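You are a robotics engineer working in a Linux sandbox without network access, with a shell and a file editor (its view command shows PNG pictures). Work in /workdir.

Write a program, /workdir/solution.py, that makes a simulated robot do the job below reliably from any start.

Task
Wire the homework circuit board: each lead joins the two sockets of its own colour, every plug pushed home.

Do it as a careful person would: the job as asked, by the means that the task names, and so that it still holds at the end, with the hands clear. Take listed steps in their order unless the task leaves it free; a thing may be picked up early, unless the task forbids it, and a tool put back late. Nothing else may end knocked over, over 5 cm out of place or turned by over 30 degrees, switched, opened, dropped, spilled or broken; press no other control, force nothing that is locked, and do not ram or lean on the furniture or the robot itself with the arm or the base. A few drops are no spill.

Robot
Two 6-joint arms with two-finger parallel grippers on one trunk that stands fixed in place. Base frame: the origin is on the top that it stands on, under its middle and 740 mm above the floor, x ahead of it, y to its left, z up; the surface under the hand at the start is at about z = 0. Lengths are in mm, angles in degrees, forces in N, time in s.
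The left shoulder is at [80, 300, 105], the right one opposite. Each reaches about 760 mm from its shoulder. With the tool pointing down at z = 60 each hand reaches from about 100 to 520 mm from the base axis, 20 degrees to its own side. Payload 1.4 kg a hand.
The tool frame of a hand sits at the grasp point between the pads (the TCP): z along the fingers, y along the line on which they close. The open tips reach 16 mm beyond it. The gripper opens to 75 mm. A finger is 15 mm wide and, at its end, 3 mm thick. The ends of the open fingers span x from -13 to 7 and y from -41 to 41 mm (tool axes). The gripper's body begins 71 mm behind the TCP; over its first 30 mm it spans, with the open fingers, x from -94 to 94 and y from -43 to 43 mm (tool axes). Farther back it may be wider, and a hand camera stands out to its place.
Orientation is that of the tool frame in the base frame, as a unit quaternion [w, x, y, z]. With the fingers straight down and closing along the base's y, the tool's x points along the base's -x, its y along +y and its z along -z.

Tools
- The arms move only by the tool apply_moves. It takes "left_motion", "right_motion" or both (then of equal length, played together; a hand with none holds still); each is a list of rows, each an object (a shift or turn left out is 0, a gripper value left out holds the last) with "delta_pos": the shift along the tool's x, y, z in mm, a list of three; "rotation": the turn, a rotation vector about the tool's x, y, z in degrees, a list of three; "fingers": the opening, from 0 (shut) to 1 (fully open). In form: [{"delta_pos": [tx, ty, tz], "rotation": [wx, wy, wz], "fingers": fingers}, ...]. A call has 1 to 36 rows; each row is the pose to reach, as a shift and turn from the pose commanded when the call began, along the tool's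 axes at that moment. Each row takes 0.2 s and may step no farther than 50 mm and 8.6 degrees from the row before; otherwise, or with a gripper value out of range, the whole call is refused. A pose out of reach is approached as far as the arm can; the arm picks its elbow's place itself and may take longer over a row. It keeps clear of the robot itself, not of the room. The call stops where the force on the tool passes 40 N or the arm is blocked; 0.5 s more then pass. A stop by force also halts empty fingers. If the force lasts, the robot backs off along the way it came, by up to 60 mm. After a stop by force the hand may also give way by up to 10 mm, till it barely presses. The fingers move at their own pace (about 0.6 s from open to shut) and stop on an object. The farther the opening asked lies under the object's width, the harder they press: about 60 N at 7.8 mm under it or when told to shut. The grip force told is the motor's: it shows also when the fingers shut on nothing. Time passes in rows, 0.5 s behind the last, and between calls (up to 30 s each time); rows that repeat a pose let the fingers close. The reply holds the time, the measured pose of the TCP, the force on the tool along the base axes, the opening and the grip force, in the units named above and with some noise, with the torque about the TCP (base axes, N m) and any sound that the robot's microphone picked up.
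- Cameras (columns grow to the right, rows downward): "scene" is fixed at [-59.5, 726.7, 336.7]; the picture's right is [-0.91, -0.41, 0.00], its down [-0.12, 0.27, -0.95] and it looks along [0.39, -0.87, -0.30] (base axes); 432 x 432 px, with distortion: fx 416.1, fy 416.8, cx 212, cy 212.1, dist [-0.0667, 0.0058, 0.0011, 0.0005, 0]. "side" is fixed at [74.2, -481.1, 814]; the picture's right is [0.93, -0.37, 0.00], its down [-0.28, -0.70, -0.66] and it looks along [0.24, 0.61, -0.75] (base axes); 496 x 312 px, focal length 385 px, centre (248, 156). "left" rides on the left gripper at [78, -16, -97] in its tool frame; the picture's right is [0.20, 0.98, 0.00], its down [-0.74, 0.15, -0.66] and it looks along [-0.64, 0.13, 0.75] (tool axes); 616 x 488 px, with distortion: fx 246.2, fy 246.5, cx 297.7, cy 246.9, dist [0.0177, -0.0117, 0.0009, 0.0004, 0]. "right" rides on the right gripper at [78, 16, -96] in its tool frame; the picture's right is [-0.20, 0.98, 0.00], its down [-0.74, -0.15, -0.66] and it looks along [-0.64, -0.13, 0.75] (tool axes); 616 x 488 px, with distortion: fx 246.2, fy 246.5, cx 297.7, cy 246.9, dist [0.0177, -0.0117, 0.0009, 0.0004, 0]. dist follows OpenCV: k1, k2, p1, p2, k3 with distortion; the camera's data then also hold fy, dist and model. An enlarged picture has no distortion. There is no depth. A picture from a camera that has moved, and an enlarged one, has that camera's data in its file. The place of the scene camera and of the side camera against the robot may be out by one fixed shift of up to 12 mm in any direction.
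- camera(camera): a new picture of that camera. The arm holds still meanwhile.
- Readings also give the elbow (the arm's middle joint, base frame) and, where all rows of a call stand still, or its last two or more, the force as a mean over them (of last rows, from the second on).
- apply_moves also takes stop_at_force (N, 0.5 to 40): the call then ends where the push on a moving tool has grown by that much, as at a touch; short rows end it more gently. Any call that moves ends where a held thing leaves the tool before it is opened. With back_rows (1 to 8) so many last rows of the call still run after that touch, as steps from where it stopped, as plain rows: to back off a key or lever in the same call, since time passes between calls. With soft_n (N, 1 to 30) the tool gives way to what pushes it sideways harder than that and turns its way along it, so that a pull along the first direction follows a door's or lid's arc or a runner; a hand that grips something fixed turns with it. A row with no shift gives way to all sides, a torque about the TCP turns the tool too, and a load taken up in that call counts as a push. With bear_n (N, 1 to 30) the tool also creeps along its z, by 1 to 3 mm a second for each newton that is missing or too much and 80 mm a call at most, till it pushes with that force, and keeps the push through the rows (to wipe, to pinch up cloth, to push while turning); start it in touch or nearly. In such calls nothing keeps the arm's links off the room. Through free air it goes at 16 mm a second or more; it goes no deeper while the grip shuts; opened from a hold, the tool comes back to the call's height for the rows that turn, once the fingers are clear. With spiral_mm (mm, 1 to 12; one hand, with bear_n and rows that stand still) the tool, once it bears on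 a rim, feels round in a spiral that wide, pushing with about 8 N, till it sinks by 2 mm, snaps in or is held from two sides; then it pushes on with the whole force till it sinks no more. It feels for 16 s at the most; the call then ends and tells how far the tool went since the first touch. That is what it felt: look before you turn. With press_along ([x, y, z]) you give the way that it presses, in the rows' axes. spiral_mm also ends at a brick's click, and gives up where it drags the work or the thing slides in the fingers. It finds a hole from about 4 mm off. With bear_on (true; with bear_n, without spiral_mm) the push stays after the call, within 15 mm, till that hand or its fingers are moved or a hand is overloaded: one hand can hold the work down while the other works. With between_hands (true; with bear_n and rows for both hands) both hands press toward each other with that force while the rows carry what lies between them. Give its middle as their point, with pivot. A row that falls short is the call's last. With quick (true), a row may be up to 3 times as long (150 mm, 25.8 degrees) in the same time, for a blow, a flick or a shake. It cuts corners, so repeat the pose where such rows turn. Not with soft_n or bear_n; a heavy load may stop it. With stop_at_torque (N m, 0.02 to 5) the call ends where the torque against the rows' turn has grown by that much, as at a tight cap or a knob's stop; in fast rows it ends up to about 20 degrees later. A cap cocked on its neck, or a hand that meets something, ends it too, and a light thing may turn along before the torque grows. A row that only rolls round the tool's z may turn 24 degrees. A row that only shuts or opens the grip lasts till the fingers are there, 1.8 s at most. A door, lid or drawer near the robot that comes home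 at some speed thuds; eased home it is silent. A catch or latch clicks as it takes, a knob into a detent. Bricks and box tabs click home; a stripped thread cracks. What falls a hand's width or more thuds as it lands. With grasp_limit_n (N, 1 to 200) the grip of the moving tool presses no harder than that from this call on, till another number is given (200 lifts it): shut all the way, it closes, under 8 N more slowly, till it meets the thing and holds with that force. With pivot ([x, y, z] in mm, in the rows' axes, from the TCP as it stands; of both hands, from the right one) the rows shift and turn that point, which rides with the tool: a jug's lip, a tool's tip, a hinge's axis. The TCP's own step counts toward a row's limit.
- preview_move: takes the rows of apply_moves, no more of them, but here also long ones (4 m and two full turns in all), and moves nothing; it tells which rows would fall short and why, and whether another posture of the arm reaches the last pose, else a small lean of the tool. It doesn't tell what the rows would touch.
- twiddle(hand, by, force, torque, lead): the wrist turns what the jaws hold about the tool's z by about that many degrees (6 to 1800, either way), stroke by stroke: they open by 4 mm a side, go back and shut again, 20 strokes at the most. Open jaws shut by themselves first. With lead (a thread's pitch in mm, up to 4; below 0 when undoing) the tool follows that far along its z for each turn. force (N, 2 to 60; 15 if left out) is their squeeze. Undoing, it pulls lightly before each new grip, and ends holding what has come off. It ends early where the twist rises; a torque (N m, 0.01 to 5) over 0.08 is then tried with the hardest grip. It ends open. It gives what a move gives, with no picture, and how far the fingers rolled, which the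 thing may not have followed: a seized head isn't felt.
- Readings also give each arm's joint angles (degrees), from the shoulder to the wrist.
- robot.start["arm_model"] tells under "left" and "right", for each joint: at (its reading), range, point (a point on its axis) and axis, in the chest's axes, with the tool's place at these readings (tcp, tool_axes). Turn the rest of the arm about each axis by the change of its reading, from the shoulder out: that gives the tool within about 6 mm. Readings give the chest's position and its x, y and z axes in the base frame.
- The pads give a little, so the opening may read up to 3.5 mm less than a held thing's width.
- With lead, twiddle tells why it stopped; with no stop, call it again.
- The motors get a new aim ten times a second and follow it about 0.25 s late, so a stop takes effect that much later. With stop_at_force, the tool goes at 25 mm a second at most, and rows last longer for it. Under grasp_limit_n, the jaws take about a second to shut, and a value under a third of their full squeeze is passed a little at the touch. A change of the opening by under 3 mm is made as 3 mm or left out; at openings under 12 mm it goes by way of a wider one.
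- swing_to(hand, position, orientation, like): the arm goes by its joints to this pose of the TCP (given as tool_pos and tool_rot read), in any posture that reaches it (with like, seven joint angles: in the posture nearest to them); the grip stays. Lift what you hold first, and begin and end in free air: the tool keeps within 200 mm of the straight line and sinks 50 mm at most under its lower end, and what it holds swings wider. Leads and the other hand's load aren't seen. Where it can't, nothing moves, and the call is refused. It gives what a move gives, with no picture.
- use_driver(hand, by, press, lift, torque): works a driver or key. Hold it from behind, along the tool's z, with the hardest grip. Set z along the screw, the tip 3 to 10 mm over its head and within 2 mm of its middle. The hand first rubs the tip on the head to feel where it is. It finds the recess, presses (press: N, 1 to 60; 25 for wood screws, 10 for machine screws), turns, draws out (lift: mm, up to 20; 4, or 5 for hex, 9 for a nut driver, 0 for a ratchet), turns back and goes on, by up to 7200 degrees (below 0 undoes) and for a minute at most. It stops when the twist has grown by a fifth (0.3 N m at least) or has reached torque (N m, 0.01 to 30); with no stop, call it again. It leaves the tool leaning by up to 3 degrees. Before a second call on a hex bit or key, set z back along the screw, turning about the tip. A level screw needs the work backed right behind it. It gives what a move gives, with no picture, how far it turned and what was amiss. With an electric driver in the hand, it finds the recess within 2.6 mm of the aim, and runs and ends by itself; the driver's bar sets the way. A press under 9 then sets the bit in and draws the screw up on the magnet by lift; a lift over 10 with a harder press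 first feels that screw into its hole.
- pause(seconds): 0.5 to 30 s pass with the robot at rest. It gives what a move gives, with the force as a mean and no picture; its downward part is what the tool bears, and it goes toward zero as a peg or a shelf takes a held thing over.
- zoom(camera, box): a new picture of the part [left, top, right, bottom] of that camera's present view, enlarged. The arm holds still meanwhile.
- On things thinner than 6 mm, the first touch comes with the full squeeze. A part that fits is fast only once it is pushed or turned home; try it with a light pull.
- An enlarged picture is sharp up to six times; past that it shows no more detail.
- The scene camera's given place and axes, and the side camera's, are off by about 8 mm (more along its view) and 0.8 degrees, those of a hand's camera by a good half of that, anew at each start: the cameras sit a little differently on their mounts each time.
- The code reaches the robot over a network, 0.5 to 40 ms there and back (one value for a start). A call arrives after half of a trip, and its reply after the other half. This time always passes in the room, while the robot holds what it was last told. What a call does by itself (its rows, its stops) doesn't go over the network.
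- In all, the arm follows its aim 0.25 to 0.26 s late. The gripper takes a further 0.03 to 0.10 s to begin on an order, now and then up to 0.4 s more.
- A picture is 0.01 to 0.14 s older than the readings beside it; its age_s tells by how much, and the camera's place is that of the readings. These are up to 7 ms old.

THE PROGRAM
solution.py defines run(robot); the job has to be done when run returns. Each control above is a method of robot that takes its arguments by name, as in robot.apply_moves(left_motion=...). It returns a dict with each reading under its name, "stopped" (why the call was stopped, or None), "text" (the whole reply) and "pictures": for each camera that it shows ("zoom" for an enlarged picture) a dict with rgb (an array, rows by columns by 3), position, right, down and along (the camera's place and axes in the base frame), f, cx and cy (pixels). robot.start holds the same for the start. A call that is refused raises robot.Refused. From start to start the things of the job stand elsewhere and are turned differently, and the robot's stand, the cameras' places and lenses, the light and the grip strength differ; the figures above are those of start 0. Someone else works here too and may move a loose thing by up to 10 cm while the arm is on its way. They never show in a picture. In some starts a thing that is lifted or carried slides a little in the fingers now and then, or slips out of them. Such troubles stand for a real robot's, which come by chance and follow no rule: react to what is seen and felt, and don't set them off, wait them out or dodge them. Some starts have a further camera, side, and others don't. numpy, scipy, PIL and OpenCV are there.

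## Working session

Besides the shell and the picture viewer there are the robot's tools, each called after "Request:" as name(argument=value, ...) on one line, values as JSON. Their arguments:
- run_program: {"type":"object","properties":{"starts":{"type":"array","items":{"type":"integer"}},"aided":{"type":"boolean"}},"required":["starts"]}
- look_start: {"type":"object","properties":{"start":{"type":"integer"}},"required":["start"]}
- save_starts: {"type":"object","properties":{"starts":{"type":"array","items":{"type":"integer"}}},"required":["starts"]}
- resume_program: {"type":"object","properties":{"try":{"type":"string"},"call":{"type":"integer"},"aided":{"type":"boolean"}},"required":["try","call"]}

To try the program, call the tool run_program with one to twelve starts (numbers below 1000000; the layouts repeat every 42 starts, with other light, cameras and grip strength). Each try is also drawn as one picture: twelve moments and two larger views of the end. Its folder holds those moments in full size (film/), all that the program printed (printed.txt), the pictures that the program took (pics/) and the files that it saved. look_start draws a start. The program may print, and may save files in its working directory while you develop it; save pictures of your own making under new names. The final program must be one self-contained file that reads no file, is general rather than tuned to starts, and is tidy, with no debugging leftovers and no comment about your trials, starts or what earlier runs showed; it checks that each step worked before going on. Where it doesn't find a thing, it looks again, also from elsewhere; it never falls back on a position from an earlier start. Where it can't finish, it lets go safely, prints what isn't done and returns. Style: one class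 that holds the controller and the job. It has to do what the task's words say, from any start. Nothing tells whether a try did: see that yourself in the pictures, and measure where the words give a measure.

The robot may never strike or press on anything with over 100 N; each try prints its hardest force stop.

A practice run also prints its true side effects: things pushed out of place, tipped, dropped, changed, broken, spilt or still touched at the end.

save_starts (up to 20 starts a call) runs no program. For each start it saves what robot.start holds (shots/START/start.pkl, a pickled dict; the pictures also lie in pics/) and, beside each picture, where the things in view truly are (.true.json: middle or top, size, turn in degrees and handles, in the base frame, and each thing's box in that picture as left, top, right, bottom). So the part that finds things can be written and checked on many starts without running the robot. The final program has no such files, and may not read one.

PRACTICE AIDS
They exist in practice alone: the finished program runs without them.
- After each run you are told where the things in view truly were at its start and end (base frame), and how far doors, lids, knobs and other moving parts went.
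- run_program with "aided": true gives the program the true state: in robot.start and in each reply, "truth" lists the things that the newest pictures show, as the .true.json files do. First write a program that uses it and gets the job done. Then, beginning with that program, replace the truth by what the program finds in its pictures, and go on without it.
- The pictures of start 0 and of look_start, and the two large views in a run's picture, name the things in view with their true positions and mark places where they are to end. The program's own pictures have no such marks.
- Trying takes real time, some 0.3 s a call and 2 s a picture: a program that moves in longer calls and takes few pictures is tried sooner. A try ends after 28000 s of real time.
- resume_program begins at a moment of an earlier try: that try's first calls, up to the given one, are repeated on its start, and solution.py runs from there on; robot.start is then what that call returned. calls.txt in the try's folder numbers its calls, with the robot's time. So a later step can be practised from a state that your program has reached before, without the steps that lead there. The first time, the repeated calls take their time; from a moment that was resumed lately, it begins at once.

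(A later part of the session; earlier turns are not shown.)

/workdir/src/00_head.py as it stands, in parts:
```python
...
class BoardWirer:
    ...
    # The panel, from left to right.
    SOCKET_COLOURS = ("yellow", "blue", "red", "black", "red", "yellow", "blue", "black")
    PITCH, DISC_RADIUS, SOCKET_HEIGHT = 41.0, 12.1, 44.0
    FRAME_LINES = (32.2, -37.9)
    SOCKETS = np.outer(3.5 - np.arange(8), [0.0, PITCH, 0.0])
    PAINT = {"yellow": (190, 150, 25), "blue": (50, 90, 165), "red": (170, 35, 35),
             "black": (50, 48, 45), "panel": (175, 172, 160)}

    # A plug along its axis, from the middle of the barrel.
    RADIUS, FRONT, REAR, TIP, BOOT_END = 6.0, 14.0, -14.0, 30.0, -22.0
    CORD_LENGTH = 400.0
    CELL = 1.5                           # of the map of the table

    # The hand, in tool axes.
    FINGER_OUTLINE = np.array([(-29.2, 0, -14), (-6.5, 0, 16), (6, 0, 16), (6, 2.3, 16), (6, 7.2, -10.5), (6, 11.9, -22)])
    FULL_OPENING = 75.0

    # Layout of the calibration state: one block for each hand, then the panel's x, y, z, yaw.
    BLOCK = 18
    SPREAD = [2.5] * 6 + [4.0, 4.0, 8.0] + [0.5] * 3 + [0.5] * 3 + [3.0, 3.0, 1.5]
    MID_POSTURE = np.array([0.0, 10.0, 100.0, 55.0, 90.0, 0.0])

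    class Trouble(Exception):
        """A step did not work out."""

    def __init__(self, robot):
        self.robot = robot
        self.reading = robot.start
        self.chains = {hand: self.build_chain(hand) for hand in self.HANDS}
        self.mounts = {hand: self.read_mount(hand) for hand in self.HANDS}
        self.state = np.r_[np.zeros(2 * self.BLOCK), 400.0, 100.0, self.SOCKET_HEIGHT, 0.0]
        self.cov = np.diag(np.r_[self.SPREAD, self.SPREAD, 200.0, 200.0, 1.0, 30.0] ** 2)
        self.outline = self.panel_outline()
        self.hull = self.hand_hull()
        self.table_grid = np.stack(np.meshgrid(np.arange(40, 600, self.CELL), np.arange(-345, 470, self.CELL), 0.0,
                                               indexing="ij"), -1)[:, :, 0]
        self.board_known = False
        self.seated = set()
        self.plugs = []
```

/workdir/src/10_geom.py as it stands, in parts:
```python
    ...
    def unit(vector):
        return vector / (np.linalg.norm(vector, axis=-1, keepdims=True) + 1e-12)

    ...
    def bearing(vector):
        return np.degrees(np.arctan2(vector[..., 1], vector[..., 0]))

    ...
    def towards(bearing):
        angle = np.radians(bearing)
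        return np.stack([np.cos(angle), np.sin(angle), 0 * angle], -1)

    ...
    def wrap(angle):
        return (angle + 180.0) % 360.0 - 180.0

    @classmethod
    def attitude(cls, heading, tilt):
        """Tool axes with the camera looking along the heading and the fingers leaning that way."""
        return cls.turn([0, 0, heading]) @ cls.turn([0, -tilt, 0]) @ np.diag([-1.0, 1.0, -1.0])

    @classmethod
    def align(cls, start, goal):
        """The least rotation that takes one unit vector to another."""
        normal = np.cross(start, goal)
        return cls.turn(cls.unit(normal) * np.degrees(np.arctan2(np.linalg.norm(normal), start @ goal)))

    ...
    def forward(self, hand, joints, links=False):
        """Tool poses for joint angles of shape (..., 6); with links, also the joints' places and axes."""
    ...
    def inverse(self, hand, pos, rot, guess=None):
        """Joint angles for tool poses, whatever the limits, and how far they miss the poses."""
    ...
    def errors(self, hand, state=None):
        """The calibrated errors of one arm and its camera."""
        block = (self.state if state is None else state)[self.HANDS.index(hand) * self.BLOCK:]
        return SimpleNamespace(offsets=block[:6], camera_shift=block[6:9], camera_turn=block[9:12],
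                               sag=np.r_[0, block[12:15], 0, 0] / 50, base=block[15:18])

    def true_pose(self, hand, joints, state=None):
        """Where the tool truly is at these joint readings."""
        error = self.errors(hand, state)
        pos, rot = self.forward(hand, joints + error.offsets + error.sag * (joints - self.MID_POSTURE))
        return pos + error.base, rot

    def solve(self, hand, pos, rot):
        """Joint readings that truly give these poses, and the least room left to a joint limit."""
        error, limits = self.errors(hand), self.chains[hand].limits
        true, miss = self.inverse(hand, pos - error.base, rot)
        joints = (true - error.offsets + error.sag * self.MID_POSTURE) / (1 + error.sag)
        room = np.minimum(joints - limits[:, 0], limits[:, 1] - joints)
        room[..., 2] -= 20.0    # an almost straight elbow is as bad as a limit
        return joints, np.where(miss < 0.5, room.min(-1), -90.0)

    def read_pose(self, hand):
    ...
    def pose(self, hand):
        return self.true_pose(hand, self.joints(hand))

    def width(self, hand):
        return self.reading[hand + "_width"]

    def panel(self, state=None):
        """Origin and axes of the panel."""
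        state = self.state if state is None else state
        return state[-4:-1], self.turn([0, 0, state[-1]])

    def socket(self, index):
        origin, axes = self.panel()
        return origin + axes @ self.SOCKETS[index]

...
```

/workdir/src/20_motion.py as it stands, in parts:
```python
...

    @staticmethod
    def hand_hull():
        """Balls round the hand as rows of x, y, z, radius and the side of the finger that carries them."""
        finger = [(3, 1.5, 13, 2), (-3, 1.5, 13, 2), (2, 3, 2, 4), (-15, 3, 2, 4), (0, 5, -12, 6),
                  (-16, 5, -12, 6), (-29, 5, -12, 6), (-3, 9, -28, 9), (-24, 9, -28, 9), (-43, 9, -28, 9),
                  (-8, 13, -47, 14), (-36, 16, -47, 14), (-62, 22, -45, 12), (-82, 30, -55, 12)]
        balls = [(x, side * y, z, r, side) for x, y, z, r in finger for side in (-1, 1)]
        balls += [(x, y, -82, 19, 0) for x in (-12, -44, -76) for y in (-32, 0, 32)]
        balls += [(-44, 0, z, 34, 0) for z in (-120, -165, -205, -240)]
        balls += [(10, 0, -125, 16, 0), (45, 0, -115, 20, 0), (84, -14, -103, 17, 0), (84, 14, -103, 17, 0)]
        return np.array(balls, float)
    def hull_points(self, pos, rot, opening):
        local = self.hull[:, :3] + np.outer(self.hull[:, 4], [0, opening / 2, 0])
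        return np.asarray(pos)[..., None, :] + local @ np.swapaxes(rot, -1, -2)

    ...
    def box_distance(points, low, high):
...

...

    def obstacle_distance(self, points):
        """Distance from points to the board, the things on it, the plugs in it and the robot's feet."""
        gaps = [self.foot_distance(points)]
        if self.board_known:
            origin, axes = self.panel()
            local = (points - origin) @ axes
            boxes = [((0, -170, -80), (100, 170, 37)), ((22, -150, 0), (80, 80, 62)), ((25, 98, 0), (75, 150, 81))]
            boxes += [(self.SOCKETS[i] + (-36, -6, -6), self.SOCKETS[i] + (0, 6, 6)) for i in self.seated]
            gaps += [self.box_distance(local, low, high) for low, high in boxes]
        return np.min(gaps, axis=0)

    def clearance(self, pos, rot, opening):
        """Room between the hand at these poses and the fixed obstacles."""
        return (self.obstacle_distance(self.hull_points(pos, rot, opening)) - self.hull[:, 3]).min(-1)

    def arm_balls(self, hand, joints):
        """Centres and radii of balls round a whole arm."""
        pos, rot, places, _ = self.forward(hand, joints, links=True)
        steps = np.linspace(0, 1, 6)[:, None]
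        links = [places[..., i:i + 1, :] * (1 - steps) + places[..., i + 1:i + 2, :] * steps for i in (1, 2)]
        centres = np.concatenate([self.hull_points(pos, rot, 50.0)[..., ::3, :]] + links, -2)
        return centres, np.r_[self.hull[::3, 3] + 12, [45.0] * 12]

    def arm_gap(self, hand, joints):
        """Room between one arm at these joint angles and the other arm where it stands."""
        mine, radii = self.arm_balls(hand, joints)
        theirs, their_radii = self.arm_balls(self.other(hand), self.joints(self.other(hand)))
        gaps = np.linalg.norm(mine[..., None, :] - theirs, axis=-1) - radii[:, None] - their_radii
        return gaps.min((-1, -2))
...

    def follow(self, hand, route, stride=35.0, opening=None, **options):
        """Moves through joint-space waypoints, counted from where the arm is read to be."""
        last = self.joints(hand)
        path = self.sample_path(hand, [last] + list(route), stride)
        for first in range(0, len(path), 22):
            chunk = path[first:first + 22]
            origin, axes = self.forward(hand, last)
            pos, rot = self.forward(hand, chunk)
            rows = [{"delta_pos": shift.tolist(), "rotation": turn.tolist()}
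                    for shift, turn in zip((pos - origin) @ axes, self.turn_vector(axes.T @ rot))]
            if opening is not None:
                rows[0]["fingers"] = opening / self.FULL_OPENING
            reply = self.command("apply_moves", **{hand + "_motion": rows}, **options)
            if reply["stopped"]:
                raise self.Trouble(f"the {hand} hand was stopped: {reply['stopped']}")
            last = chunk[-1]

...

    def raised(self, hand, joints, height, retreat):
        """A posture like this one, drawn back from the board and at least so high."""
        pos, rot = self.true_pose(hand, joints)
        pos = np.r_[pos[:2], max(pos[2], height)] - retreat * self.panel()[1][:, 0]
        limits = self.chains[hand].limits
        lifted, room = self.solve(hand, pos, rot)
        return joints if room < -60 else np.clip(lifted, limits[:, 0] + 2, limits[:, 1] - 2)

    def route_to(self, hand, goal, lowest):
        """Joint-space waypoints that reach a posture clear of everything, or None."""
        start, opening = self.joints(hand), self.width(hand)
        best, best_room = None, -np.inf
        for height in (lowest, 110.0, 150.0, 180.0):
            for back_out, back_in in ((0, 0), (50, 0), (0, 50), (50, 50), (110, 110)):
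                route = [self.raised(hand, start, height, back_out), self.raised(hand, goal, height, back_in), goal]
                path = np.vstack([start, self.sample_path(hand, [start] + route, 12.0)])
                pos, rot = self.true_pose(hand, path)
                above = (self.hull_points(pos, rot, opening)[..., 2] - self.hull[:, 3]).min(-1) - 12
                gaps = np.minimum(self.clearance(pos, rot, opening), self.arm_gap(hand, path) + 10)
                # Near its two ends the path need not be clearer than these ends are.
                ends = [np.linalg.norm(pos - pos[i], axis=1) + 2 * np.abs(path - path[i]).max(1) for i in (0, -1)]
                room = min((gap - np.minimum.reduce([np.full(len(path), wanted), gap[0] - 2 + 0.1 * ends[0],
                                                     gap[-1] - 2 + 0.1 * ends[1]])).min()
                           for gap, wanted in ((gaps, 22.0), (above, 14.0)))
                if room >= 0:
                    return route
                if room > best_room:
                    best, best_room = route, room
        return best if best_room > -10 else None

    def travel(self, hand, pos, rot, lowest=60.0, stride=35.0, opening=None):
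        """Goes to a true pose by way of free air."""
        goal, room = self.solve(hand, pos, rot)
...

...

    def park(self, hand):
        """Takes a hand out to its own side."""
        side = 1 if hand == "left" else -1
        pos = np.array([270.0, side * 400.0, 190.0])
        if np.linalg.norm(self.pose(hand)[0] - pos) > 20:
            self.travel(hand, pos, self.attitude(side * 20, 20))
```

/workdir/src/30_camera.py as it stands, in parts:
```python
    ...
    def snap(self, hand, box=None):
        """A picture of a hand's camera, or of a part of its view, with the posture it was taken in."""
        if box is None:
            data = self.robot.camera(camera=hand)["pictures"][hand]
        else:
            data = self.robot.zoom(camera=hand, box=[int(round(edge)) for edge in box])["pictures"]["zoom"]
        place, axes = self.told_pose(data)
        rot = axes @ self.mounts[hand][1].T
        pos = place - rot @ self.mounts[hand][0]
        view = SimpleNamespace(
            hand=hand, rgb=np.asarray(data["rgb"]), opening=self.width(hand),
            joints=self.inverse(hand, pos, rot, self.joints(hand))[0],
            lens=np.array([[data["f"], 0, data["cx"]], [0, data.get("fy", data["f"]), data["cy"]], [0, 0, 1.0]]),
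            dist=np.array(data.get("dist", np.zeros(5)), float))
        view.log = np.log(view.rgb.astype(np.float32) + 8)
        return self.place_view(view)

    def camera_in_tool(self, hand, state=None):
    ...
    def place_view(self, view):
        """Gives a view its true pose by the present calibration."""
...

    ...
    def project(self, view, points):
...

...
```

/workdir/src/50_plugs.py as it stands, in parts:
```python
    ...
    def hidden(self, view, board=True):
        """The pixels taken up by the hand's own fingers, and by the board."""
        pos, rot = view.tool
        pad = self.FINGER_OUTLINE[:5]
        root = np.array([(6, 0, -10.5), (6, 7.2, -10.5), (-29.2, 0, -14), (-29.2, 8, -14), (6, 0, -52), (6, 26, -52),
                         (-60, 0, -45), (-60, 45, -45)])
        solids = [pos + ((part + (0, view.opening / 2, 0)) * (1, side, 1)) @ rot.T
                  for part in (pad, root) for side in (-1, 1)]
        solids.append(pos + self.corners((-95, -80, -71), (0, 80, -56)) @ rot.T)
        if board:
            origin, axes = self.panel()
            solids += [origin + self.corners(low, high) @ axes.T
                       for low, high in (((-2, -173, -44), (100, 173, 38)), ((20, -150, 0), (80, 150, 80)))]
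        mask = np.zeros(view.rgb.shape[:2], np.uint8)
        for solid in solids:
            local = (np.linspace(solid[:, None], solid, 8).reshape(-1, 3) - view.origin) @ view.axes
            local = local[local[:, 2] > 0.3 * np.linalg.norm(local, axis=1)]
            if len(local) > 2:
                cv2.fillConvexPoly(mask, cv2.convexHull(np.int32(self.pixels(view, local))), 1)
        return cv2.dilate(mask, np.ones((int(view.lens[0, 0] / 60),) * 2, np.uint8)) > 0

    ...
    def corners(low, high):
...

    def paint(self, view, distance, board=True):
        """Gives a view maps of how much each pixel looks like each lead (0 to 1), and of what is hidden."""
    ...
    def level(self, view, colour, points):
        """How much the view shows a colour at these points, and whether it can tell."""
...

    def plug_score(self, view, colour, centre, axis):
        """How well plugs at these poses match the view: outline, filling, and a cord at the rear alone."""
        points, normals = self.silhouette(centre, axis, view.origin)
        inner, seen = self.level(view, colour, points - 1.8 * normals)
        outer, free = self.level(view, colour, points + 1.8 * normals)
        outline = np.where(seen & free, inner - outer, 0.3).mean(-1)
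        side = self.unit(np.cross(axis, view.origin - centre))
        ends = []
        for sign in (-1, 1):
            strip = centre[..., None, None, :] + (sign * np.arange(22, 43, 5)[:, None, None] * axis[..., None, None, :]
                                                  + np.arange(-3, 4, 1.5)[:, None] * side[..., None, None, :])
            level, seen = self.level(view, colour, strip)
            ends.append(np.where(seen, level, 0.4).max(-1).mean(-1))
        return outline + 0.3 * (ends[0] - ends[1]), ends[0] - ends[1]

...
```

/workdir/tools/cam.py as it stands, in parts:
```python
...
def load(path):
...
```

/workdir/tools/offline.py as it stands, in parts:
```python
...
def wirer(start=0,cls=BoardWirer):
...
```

View /workdir/viz/m.png

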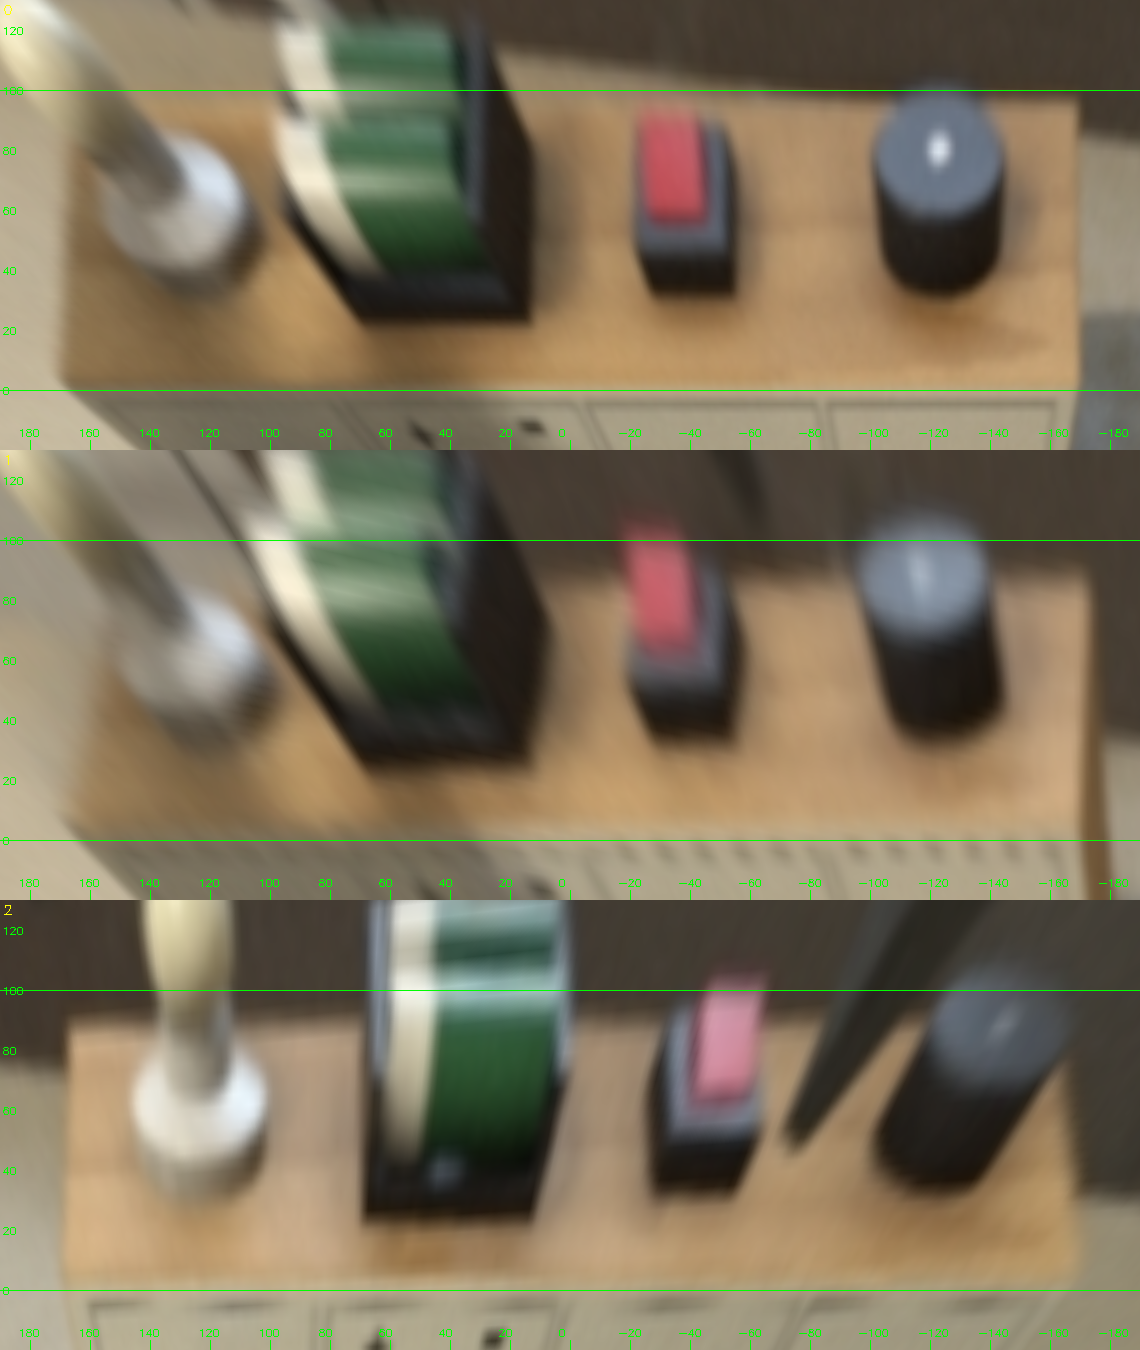

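```bash
cd /workdir; python3 - <<'E'
import re
def sub(path,old,new,count=1):
    s=open(path).read(); assert old in s,(path,old); open(path,'w').write(s.replace(old,new,count))
# head
sub('src/00_head.py','''    # A plug along its axis''','''    # The board and what stands on it as boxes in the panel frame, and bare places on its top.
    BODY = ((0, -170, -80), (100, 170, 37))
    FITTINGS = [((30, 101, 0), (74, 145, 47)), ((39, 110, 0), (65, 136, 81)), ((24, 13, 0), (80, 69, 70)),
                ((30, -57, 0), (74, -25, 55)), ((31, -144, 0), (73, -102, 55))]
    BARE_SPOTS = np.array([(x, y, 36.0) for x, y in ((18, 154), (15, 123), (20, 88), (20, -8), (16, -41),
                                                     (22, -79), (15, -123), (18, -154))])

    # A plug along its axis''')
sub('src/00_head.py','''    FULL_OPENING = 75.0
''','''    FULL_OPENING = 75.0
    STIFFNESS = np.array([80.0, 80.0, 80.0, 10.0, 10.0, 10.0])     # of the joints, N m per radian
    HOLD_FORCE, PUSH_FORCES = 30.0, (14.0, 22.0, 29.0, 35.0)
    PUSH_TILT = 35.0                     # the fingers lean so far, to keep the hand off the board
''')
sub('src/00_head.py','''        self.plugs = []
''','''        self.hints = []                  # where loose plugs were last seen
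        self.mess = np.zeros(self.table_grid.shape[:2], np.float32)
        self.held = None
        self.setbacks = dict.fromkeys(self.SOCKET_COLOURS, 0)
        self.dice = np.random.default_rng(0)
''')
sub('src/10_geom.py','''    @classmethod
    def attitude(cls, heading, tilt):
        """Tool axes with the camera looking along the heading and the fingers leaning that way."""
        return cls.turn([0, 0, heading]) @ cls.turn([0, -tilt, 0]) @ np.diag([-1.0, 1.0, -1.0])
''','''    @staticmethod
    def attitude(heading, tilt, roll=0.0):
        """Tool axes with the camera looking along the heading, the fingers tilted that way and rolled to its left."""
        angles = np.stack(np.broadcast_arrays(heading, roll, np.negative(tilt)), -1)
        return Rotation.from_euler("ZXY", angles, degrees=True).as_matrix() * (-1.0, 1.0, -1.0)

    @staticmethod
    def combinations(*values):
        return [grid.ravel().astype(float) for grid in np.meshgrid(*values, indexing="ij")]
''')
sub('src/10_geom.py','''        error, limits = self.errors(hand), self.chains[hand].limits
        true, miss = self.inverse(hand, pos - error.base, rot)
        joints = (true - error.offsets + error.sag * self.MID_POSTURE) / (1 + error.sag)
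        room = np.minimum(joints - limits[:, 0], limits[:, 1] - joints)
        room[..., 2] -= 20.0    # an almost straight elbow is as bad as a limit
        return joints, np.where(miss < 0.5, room.min(-1), -90.0)
''','''        error = self.errors(hand)
        true, miss = self.inverse(hand, pos - error.base, rot)
        joints = (true - error.offsets + error.sag * self.MID_POSTURE) / (1 + error.sag)
        return joints, np.where(miss < 0.5, self.room(hand, joints), -90.0)

    def room(self, hand, joints):
        limits = self.chains[hand].limits
        room = np.minimum(joints - limits[:, 0], limits[:, 1] - joints)
        room[..., 2] -= 20.0    # an almost straight elbow is as bad as a limit
        return room.min(-1)

    def strain(self, hand, joints, force, point):
        """How far past their place the joints must be aimed to exert a force at a point, both in tool axes."""
        rot = self.forward(hand, joints)[1]
        return self.give(hand, joints, (rot @ force[..., None])[..., 0],
                         (rot @ np.cross(point, force)[..., None])[..., 0] / 1000)

    def give(self, hand, joints, force, torque):
        """How far the soft joints give way to a force and a torque at the TCP, both in base axes."""
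        pos, _, places, axes = self.forward(hand, joints, links=True)
        levers = np.cross(axes, pos[..., None, :] - places) / 1000
        return np.degrees((levers @ force[..., None] + axes @ torque[..., None])[..., 0] / self.STIFFNESS)
''')
sub('src/10_geom.py','''    def obstacle_distance(self, points):''','''    def obstacle_distance(self, points, body=True):''')
sub('src/10_geom.py','''            boxes = [((0, -170, -80), (100, 170, 37)), ((22, -150, 0), (80, 80, 62)), ((25, 98, 0), (75, 150, 81))]
            boxes += [(self.SOCKETS[i] + (-36, -6, -6), self.SOCKETS[i] + (0, 6, 6)) for i in self.seated]
            gaps += [self.box_distance(local, low, high) for low, high in boxes]
        return np.min(gaps, axis=0)

    def clearance(self, pos, rot, opening):
        """Room between the hand at these poses and the fixed obstacles."""
        return (self.obstacle_distance(self.hull_points(pos, rot, opening)) - self.hull[:, 3]).min(-1)
''','''            boxes = [self.BODY] * body + self.FITTINGS + self.plug_boxes()
            gaps += [self.box_distance(local, low, high) for low, high in boxes]
        return np.min(gaps, axis=0)

    def plug_boxes(self):
        return [(self.SOCKETS[i] + (-36, -6, -6), self.SOCKETS[i] + (0, 6, 6)) for i in self.seated]

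    def clearance(self, pos, rot, opening, body=True):
        """Room between the hand at these poses and the fixed obstacles."""
        return (self.obstacle_distance(self.hull_points(pos, rot, opening), body) - self.hull[:, 3]).min(-1)
''')
sub('src/10_geom.py','''        local = self.hull[:, :3] + np.outer(self.hull[:, 4], [0, opening / 2, 0])''','''        local = self.hull[:, :3] + np.multiply.outer(np.multiply.outer(opening, self.hull[:, 4]), [0, 0.5, 0])''')
sub('src/10_geom.py','''        centres = np.concatenate([self.hull_points(pos, rot, 50.0)[..., ::3, :]] + links, -2)
        return centres, np.r_[self.hull[::3, 3] + 12, [45.0] * 12]

    def arm_gap(self, hand, joints):
        """Room between one arm at these joint angles and the other arm where it stands."""
        mine, radii = self.arm_balls(hand, joints)
        theirs, their_radii = self.arm_balls(self.other(hand), self.joints(self.other(hand)))
''','''        centres = np.concatenate([self.hull_points(pos, rot, 30.0)] + links, -2)
        return centres, np.r_[self.hull[:, 3] + 4, [45.0] * 12]

    def arm_gap(self, hand, joints, other_joints=None):
        """Room between one arm at these joint angles and the other arm, by default where it stands."""
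        other = self.other(hand)
        mine, radii = self.arm_balls(hand, joints)
        theirs, their_radii = self.arm_balls(other, self.joints(other) if other_joints is None else other_joints)
''')
sub('src/10_geom.py','''        pos, rot, places, _ = self.forward(hand, joints, links=True)
        steps''','''        pos, rot, places, _ = self.true_pose(hand, joints, links=True)
        steps''')
sub('src/10_geom.py','''    def true_pose(self, hand, joints, state=None):
        """Where the tool truly is at these joint readings."""
        error = self.errors(hand, state)
        pos, rot = self.forward(hand, joints + error.offsets + error.sag * (joints - self.MID_POSTURE))
        return pos + error.base, rot
''','''    def true_pose(self, hand, joints, state=None, links=False):
        """Where the tool truly is at these joint readings."""
        error = self.errors(hand, state)
        pos, *rest = self.forward(hand, joints + error.offsets + error.sag * (joints - self.MID_POSTURE), links)
        return (pos + error.base, *rest)
''')
sub('src/20_motion.py','''    def follow(self, hand, route, stride=35.0, opening=None, **options):
        """Moves through joint-space waypoints, counted from where the arm is read to be."""
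        last = self.joints(hand)
''','''    def follow(self, hand, route, stride=35.0, opening=None, start=None):
        """Moves through joint-space waypoints, by default counted from where the arm is read to be."""
        last = self.joints(hand) if start is None else start
''')
sub('src/20_motion.py','''**{hand + "_motion": rows}, **options)''','''**{hand + "_motion": rows})''')
sub('src/20_motion.py','''    def raised(self''','''    def exert(self, hand, force=(0.0, 0.0, 0.0), point=(0.0, 0.0, 0.0), goal=None):
        """Aims the soft joints so that at a posture, by default the present one, the hand exerts this force."""
        joints = self.joints(hand)
        aim = joints - self.give(hand, joints, *(np.array(self.reading[hand + key]) for key in ("_ft_force", "_ft_torque")))
        goal = joints if goal is None else goal
        self.follow(hand, [goal + self.strain(hand, goal, np.array(force), np.array(point))], stride=9.0, start=aim)

    def relax(self, hand):
        """Takes the load off a hand where it stands."""
        for _ in range(3):
            if np.linalg.norm(self.reading[hand + "_ft_force"]) > 3.5:
                self.exert(hand)

    def raised(self''')
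sub('src/20_motion.py','''                gaps = np.minimum(self.clearance(pos, rot, opening), self.arm_gap(hand, path) + 10)
''','''                gaps = np.minimum(self.clearance(pos, rot, opening), self.arm_gap(hand, path))
                if self.held and self.held.hand == hand:
                    gaps = np.minimum(gaps, self.obstacle_distance(pos + rot @ self.tip(self.held)))
''')
sub('src/20_motion.py','''    def park(self, hand):
        """Takes a hand out to its own side."""
        side = 1 if hand == "left" else -1
        pos = np.array([270.0, side * 400.0, 190.0])
        if np.linalg.norm(self.pose(hand)[0] - pos) > 20:
            self.travel(hand, pos, self.attitude(side * 20, 20))
''','''    def parking(self, hand):
        side = 1 if hand == "left" else -1
        return np.array([270.0, side * 400.0, 190.0]), self.attitude(side * 20, 20)

    def parked(self, hand):
        return np.linalg.norm(self.pose(hand)[0] - self.parking(hand)[0]) < 30

    def park(self, hand):
        """Takes a hand out to its own side."""
        if not self.parked(hand):
            self.travel(hand, *self.parking(hand), lowest=110.0, stride=45.0)
''')
sub('src/30_camera.py','''        view = SimpleNamespace(
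            hand=hand, rgb=np.asarray(data["rgb"]), opening=self.width(hand),
            joints=self.inverse(hand, pos, rot, self.joints(hand))[0],
            lens=np.array([[data["f"], 0, data["cx"]], [0, data.get("fy", data["f"]), data["cy"]], [0, 0, 1.0]]),
            dist=np.array(data.get("dist", np.zeros(5)), float))
        view.log = np.log(view.rgb.astype(np.float32) + 8)
        return self.place_view(view)
''','''        view = self.make_view(hand, data, self.inverse(hand, pos, rot, self.joints(hand))[0])
        view.log = np.log(view.rgb.astype(np.float32) + 8)
        return view

    def make_view(self, hand, data, joints):
        lens = np.array([[data["f"], 0, data["cx"]], [0, data.get("fy", data["f"]), data["cy"]], [0, 0, 1.0]])
        return self.place_view(SimpleNamespace(hand=hand, rgb=np.asarray(data["rgb"]), opening=self.width(hand), lens=lens,
                                               dist=np.array(data.get("dist", np.zeros(5)), float), joints=joints))

    def close_look(self, hand, point, reach, board=True):
        """An enlarged and painted view of what lies within reach of a point."""
        wide = self.make_view(hand, self.robot.start["pictures"][hand], self.joints(hand))
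        size, distance = np.array(wide.rgb.shape[1::-1]), np.linalg.norm(point - wide.origin)
        half = np.clip(reach * wide.lens[0, 0] / distance, 41, 200) * size / size[1]
        middle = np.clip(self.project(wide, point), half, size - half)
        return self.paint(self.snap(hand, np.r_[middle - half, middle + half]), distance, board)
''')
sub('src/50_plugs.py','''            solids += [origin + self.corners(low, high) @ axes.T
                       for low, high in (((-2, -173, -44), (100, 173, 38)), ((20, -150, 0), (80, 150, 80)))]
''','''            boxes = [((0, -171, -44), (100, 171, 37))] + self.FITTINGS + self.plug_boxes()
            solids += [origin + self.corners(low, high) @ axes.T for low, high in boxes]
            other = self.other(view.hand)
            solids += [centre + self.corners([-radius] * 3, [radius] * 3)
                       for centre, radius in zip(*self.arm_balls(other, self.joints(other)))]
''')
sub('src/50_plugs.py','''"""The pixels taken up by the hand's own fingers, and by the board."""''','''"""The pixels taken up by the hand's own fingers, and by the board and the other arm."""''')
sub('src/50_plugs.py','''sign * np.arange(22, 43, 5)[:, None, None]''','''sign * np.array([18, 21, 25, 30, 36, 42])[:, None, None]''')
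sub('src/50_plugs.py','''    @staticmethod
    def segment_distance''','''    def tip(self, plug):
        return plug.centre + self.TIP * plug.axis

    @staticmethod
    def segment_distance''')
E
cat > src/70_plan.py <<'E'
    # ------------------------------------------------------------------ planning

    def free_sockets(self, colour):
        return [i for i, name in enumerate(self.SOCKET_COLOURS) if name == colour and i not in self.seated]

    def lead_in_fingers(self, tilt):
        """How far the middle of a gripped barrel should lie ahead of the TCP."""
        return 2.5 + 0.22 * tilt

    def usual_grip(self, hand, colour):
        """A plug in the tool frame as it is taken for pushing."""
        rot = self.attitude(0, self.PUSH_TILT)
        centre = (self.lead_in_fingers(self.PUSH_TILT), 0, (self.FINGER_OUTLINE @ rot[2]).min() + self.RADIUS) @ rot
        return SimpleNamespace(hand=hand, colour=colour, centre=centre, axis=rot[0])

    def socket_pose(self, grip, socket, gap, roll, dip=0.0):
        """The tool's pose with the pin of a held plug a gap in front of a socket."""
        normal = self.panel()[1][:, 0]
        rot = self.attitude(self.state[-1], np.degrees(np.arctan2(grip.axis[2], -grip.axis[0])), roll)
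        rot = self.turn(dip * self.panel()[1][:, 1]) @ self.align(rot @ grip.axis, normal) @ rot
        return socket - gap * normal - rot @ self.tip(grip), rot

    def hold_options(self, hand):
        """All the ways in which a hand can press on a bare place of the board's top."""
        origin, axes = self.panel()
        spot, heading, tilt = self.combinations(range(len(self.BARE_SPOTS)), range(-135, 136, 15), (4, 16, 28, 40, 50, 60))
        spot, rot = self.BARE_SPOTS[spot.astype(int)], self.attitude(heading, tilt)
        pos = origin + spot @ axes.T - rot @ self.FINGER_OUTLINE[2]
        joints, room = self.solve(hand, pos, rot)
        loaded = joints + self.strain(hand, joints, -self.HOLD_FORCE * rot[:, 2], self.FINGER_OUTLINE[2])
        room = np.minimum.reduce([room, self.room(hand, loaded), self.solve(hand, pos + 30 * self.UP, rot)[1]])
        gap = self.clearance(pos, rot, 0.0, body=False)
        good = (room > 3) & (gap > 6) & (self.clearance(pos + 8 * self.UP, rot, 0.0) > 4)
        cost = tilt / 60 + np.maximum(12 - room, 0) / 10 + np.maximum(12 - gap, 0) / 5
        return SimpleNamespace(hand=hand, spot=spot[good], pos=pos[good], rot=rot[good], joints=joints[good],
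                               loaded=loaded[good], cost=cost[good])

    def plan_push(self, grip, index, holds):
        """The best way for one hand to push a plug into a socket while the other holds the board, or None."""
        hand, best = grip.hand, None
        for roll in (0.0, -15.0, 15.0, -30.0, 30.0):
            poses = [self.socket_pose(grip, self.socket(index), gap, roll) for gap in (self.FRONT - self.TIP, 25.0)]
            joints, room = self.solve(hand, *map(np.array, zip(*poses)))
            loaded = joints[0] + self.strain(hand, joints[0], self.PUSH_FORCES[-1] * grip.axis, self.tip(grip))
            room = min(room.min(), self.room(hand, loaded))
            if room < 3 or self.clearance(*poses[0], 12.0) < -4 or not len(holds.cost):
                continue
            gaps = np.min([self.arm_gap(holds.hand, mine, theirs) for mine, theirs in
                           ((holds.joints, joints[0]), (holds.joints, joints[1]), (holds.loaded, loaded))], axis=0)
            costs = (holds.cost + np.abs(holds.spot[:, 1] - self.SOCKETS[index, 1]) / 60 + abs(roll) / 40
                     + np.maximum(45 - gaps, 0) / 10 + max(12 - room, 0) / 6 + np.where(gaps > 18, 0, np.inf))
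            choice = costs.argmin()
            if costs[choice] < (best.cost if best else np.inf):
                best = SimpleNamespace(hand=hand, index=index, roll=roll, cost=costs[choice], holder=holds.hand,
                                       spot=holds.spot[choice], rot=holds.rot[choice])
        return best

    def plan_pushes(self, colour):
        """For each hand that can do it, its best push into a free socket of a colour."""
        pushes = {}
        for hand in self.HANDS:
            holds = self.hold_options(self.other(hand))
            plans = [self.plan_push(self.usual_grip(hand, colour), index, holds) for index in self.free_sockets(colour)]
            if any(plans):
                pushes[hand] = min(filter(None, plans), key=lambda plan: plan.cost)
        return pushes

    def grip_pose(self, centre, heading, tilt, ahead):
        """The tool's pose round a lying barrel, with the fingertips on the table."""
        rot = self.attitude(heading, tilt)
        pos = centre - np.asarray(ahead)[..., None] * self.towards(heading)
        pos[..., 2] = -(rot[..., 2, :] @ self.FINGER_OUTLINE.T).min(-1)
        return pos, rot

    def grip_room(self, hand, pos, rot, opening):
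        """The room that the joints and the hand have at these grip poses and above them."""
        room = np.minimum(self.solve(hand, pos, rot)[1], self.solve(hand, pos + 45 * self.UP, rot)[1])
        return room, np.minimum(self.clearance(pos, rot, opening), self.clearance(pos + 45 * self.UP, rot, opening))

    def crowding(self, plug, pos, rot, opening):
        """How much of the table that the fingertips land on and sweep is taken up by other things."""
        along, across = self.combinations(np.linspace(-2, 6, 5), (-1, -0.85, -0.7, -0.55, 0.55, 0.7, 0.85, 1))
        corner = (pos + rot @ self.FINGER_OUTLINE[2]) * (1, 1, 0) + 2 * self.UP
        side = rot[:, None, :, 1]
        points = (corner[:, None] + along[:, None] * np.cross(side, self.UP)
                  + np.multiply.outer(opening / 2 + 4, across)[..., None] * side)
        sight = self.unit(plug.view.origin - points)
        own = self.segment_distance(points + sight * (4 / sight[..., 2:]), plug, -22, 14) < 7.5
        levels = np.max([self.level(plug.view, colour, points)[0] for colour in plug.view.maps], axis=0)
        return np.where(own, 0, levels).mean(-1)

    def plan_grips(self, plug, hand):
        """The ways in which a hand can take a lying plug, the best first."""
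        flip, tilt, offset, opening = self.combinations((0, 180), (2, 12, 22, 30, 35, 40), (-3, 0, 3), (19, 25))
        heading, ahead = self.bearing(plug.axis) + flip, self.lead_in_fingers(tilt) + offset
        pos, rot = self.grip_pose(plug.centre, heading, tilt, ahead)
        room, gap = self.grip_room(hand, pos, rot, opening)
        direct = (flip == 0) & (tilt >= 30)
        costs = (8 * self.crowding(plug, pos, rot, opening) + np.abs(offset) / 10 + (opening < 25) * 0.3
                 + np.where(direct, np.abs(tilt - self.PUSH_TILT) / 15, tilt / 40) + np.maximum(10 - room, 0) / 6
                 + np.maximum(10 - gap, 0) / 4 + self.dice.random(len(tilt)) * min(self.setbacks[plug.colour], 4))
        return [SimpleNamespace(hand=hand, plug=plug, flip=flip[i], tilt=tilt[i], ahead=ahead[i], opening=opening[i],
                                direct=direct[i], cost=costs[i], landing=None)
                for i in np.argsort(costs) if room[i] > 3 and gap[i] > 2]

    def landings(self, plug, pushes):
        """Free places and headings for a plug, from which a hand can take it for pushing, with their costs."""
        x, y, heading = self.combinations(range(150, 520, 35), range(-270, 430, 35), range(-120, 121, 20))
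        centre = np.stack([x, y, 0 * x + self.RADIUS], -1)
        taken = cv2.dilate(np.uint8(self.mess > 0.4), np.ones((3, 3)))
        free = cv2.distanceTransform(1 - taken, cv2.DIST_L2, 5) * self.CELL
        space = free[tuple(np.int32((centre - self.table_grid[0, 0])[:, :2].T / self.CELL))]
        origin, axes = self.panel()
        good = (self.obstacle_distance(centre) > 65) & ((centre - origin) @ axes[:, 0] < -40)
        for index in self.seated:
            if self.SOCKET_COLOURS[index] == plug.colour:
                good &= np.linalg.norm(centre - self.socket(index), axis=1) < 0.75 * self.CORD_LENGTH
        centre, heading, space = centre[good], heading[good], space[good]
        costs = np.full(len(heading), np.inf)
        for hand, push in pushes.items():
            rooms = [self.solve(hand, *self.grip_pose(centre, heading + spring, self.PUSH_TILT + 0 * heading, 10.0))[1]
                     for spring in (-25, 25)]
            room = np.min(rooms, axis=0)
            costs = np.minimum(costs, np.where(room > 0, np.maximum(14 - room, 0) / 6 + push.cost / 3, np.inf))
        good = np.isfinite(costs)
        costs += np.maximum(35 - space, 0) / 9 + np.linalg.norm(centre - plug.centre, axis=1) / 120
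        return centre[good], heading[good], costs[good]

    def plan_landing(self, grip, landings):
        """Completes a grip with the best place where the hand can lay the plug down. Gives whether there is one."""
        centre, heading, costs = landings
        if not len(costs):
            return False
        hand, plug = grip.hand, grip.plug
        start = self.bearing(plug.axis)
        turn = self.wrap(heading - start)
        heading = heading + np.clip(0.2 * turn, -20, 20)        # the cord springs part of the way back
        pos, rot = self.grip_pose(centre, heading + grip.flip, grip.tilt + 0 * heading, grip.ahead)
        room, gap = self.grip_room(hand, pos, rot, 25.0)
        costs = (costs + np.abs(turn) / 90 + np.maximum(10 - room, 0) / 6 + np.where((room > 3) & (gap > 15), 0, np.inf)
                 + self.dice.random(len(costs)) * min(self.setbacks[plug.colour], 4))
        best = costs.argmin()
        grip.landing, grip.cost = (pos[best], rot[best]), grip.cost + costs[best]
        return np.isfinite(costs[best])

    def plan(self, plugs):
        """The best grip on one of these plugs: for pushing it in if that can be, else for laying it down afresh."""
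        pushes = self.plan_pushes(plugs[0].colour)
        grips = [(plug, [self.plan_grips(plug, hand) for hand in self.HANDS]) for plug in plugs]
        direct = [grip for _, lists in grips for options in lists for grip in options if grip.direct and grip.hand in pushes]
        if direct:
            return min(direct, key=lambda grip: grip.cost + pushes[grip.hand].cost / 3)
        possible = []
        for plug, lists in grips:
            landings = self.landings(plug, pushes)
            for options in lists:
                firsts = [next((grip for grip in options if grip.flip == flip), None) for flip in (0, 180)]
                possible += [grip for grip in firsts if grip and self.plan_landing(grip, landings)]
        if not possible:
            raise self.Trouble(f"no hand can take a {plugs[0].colour} plug where it lies")
        return min(possible, key=lambda grip: grip.cost)

E
tools/build.sh; cat > /tmp/feas.py <<'E'
import sys,time; sys.path.insert(0,'/workdir/tools')
from offline import *
for st in range(0,30,1):
    w=wirer(st); t=json.load(open(f'/workdir/shots/{st}/pics/000_left.true.json')); t=t['things'] if isinstance(t,dict) else t
    b=[x for x in t if 'board' in x['name']]
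    if not b: continue
    b=b[0]; yaw=b['yaw']+90; w.state[-4:]=*(np.r_[b['centre'][:2],44.]+w.turn([0,0,yaw])@[-50,0,0]),yaw; w.board_known=True
    t0=time.time(); out=''
    for h in w.HANDS:
        holds=w.hold_options(w.other(h)); out+=f' |{h[0].upper()}'
        for i in range(8):
            p=w.plan_push(w.usual_grip(h,'x'),i,holds)
            out+=' %4s'%('-' if p is None else int(p.spot[1]-w.SOCKETS[i,1]))
    print(st,w.state[[-4,-3,-1]].round().astype(int),out,'%.1fs'%(time.time()-t0))
E
python3 /tmp/feas.py
```

```text
Traceback (most recent call last):
  File "<stdin>", line 69, in <module>
  File "<stdin>", line 3, in sub
AssertionError: ('src/10_geom.py', '    def obstacle_distance(self, points):')
Traceback (most recent call last):
  File "/tmp/feas.py", line 10, in <module>
    holds=w.hold_options(w.other(h)); out+=f' |{h[0].upper()}'
  File "/workdir/job.py", line 885, in hold_options
    gap = self.clearance(pos, rot, 0.0, body=False)
TypeError: BoardWirer.clearance() got an unexpected keyword argument 'body'
```

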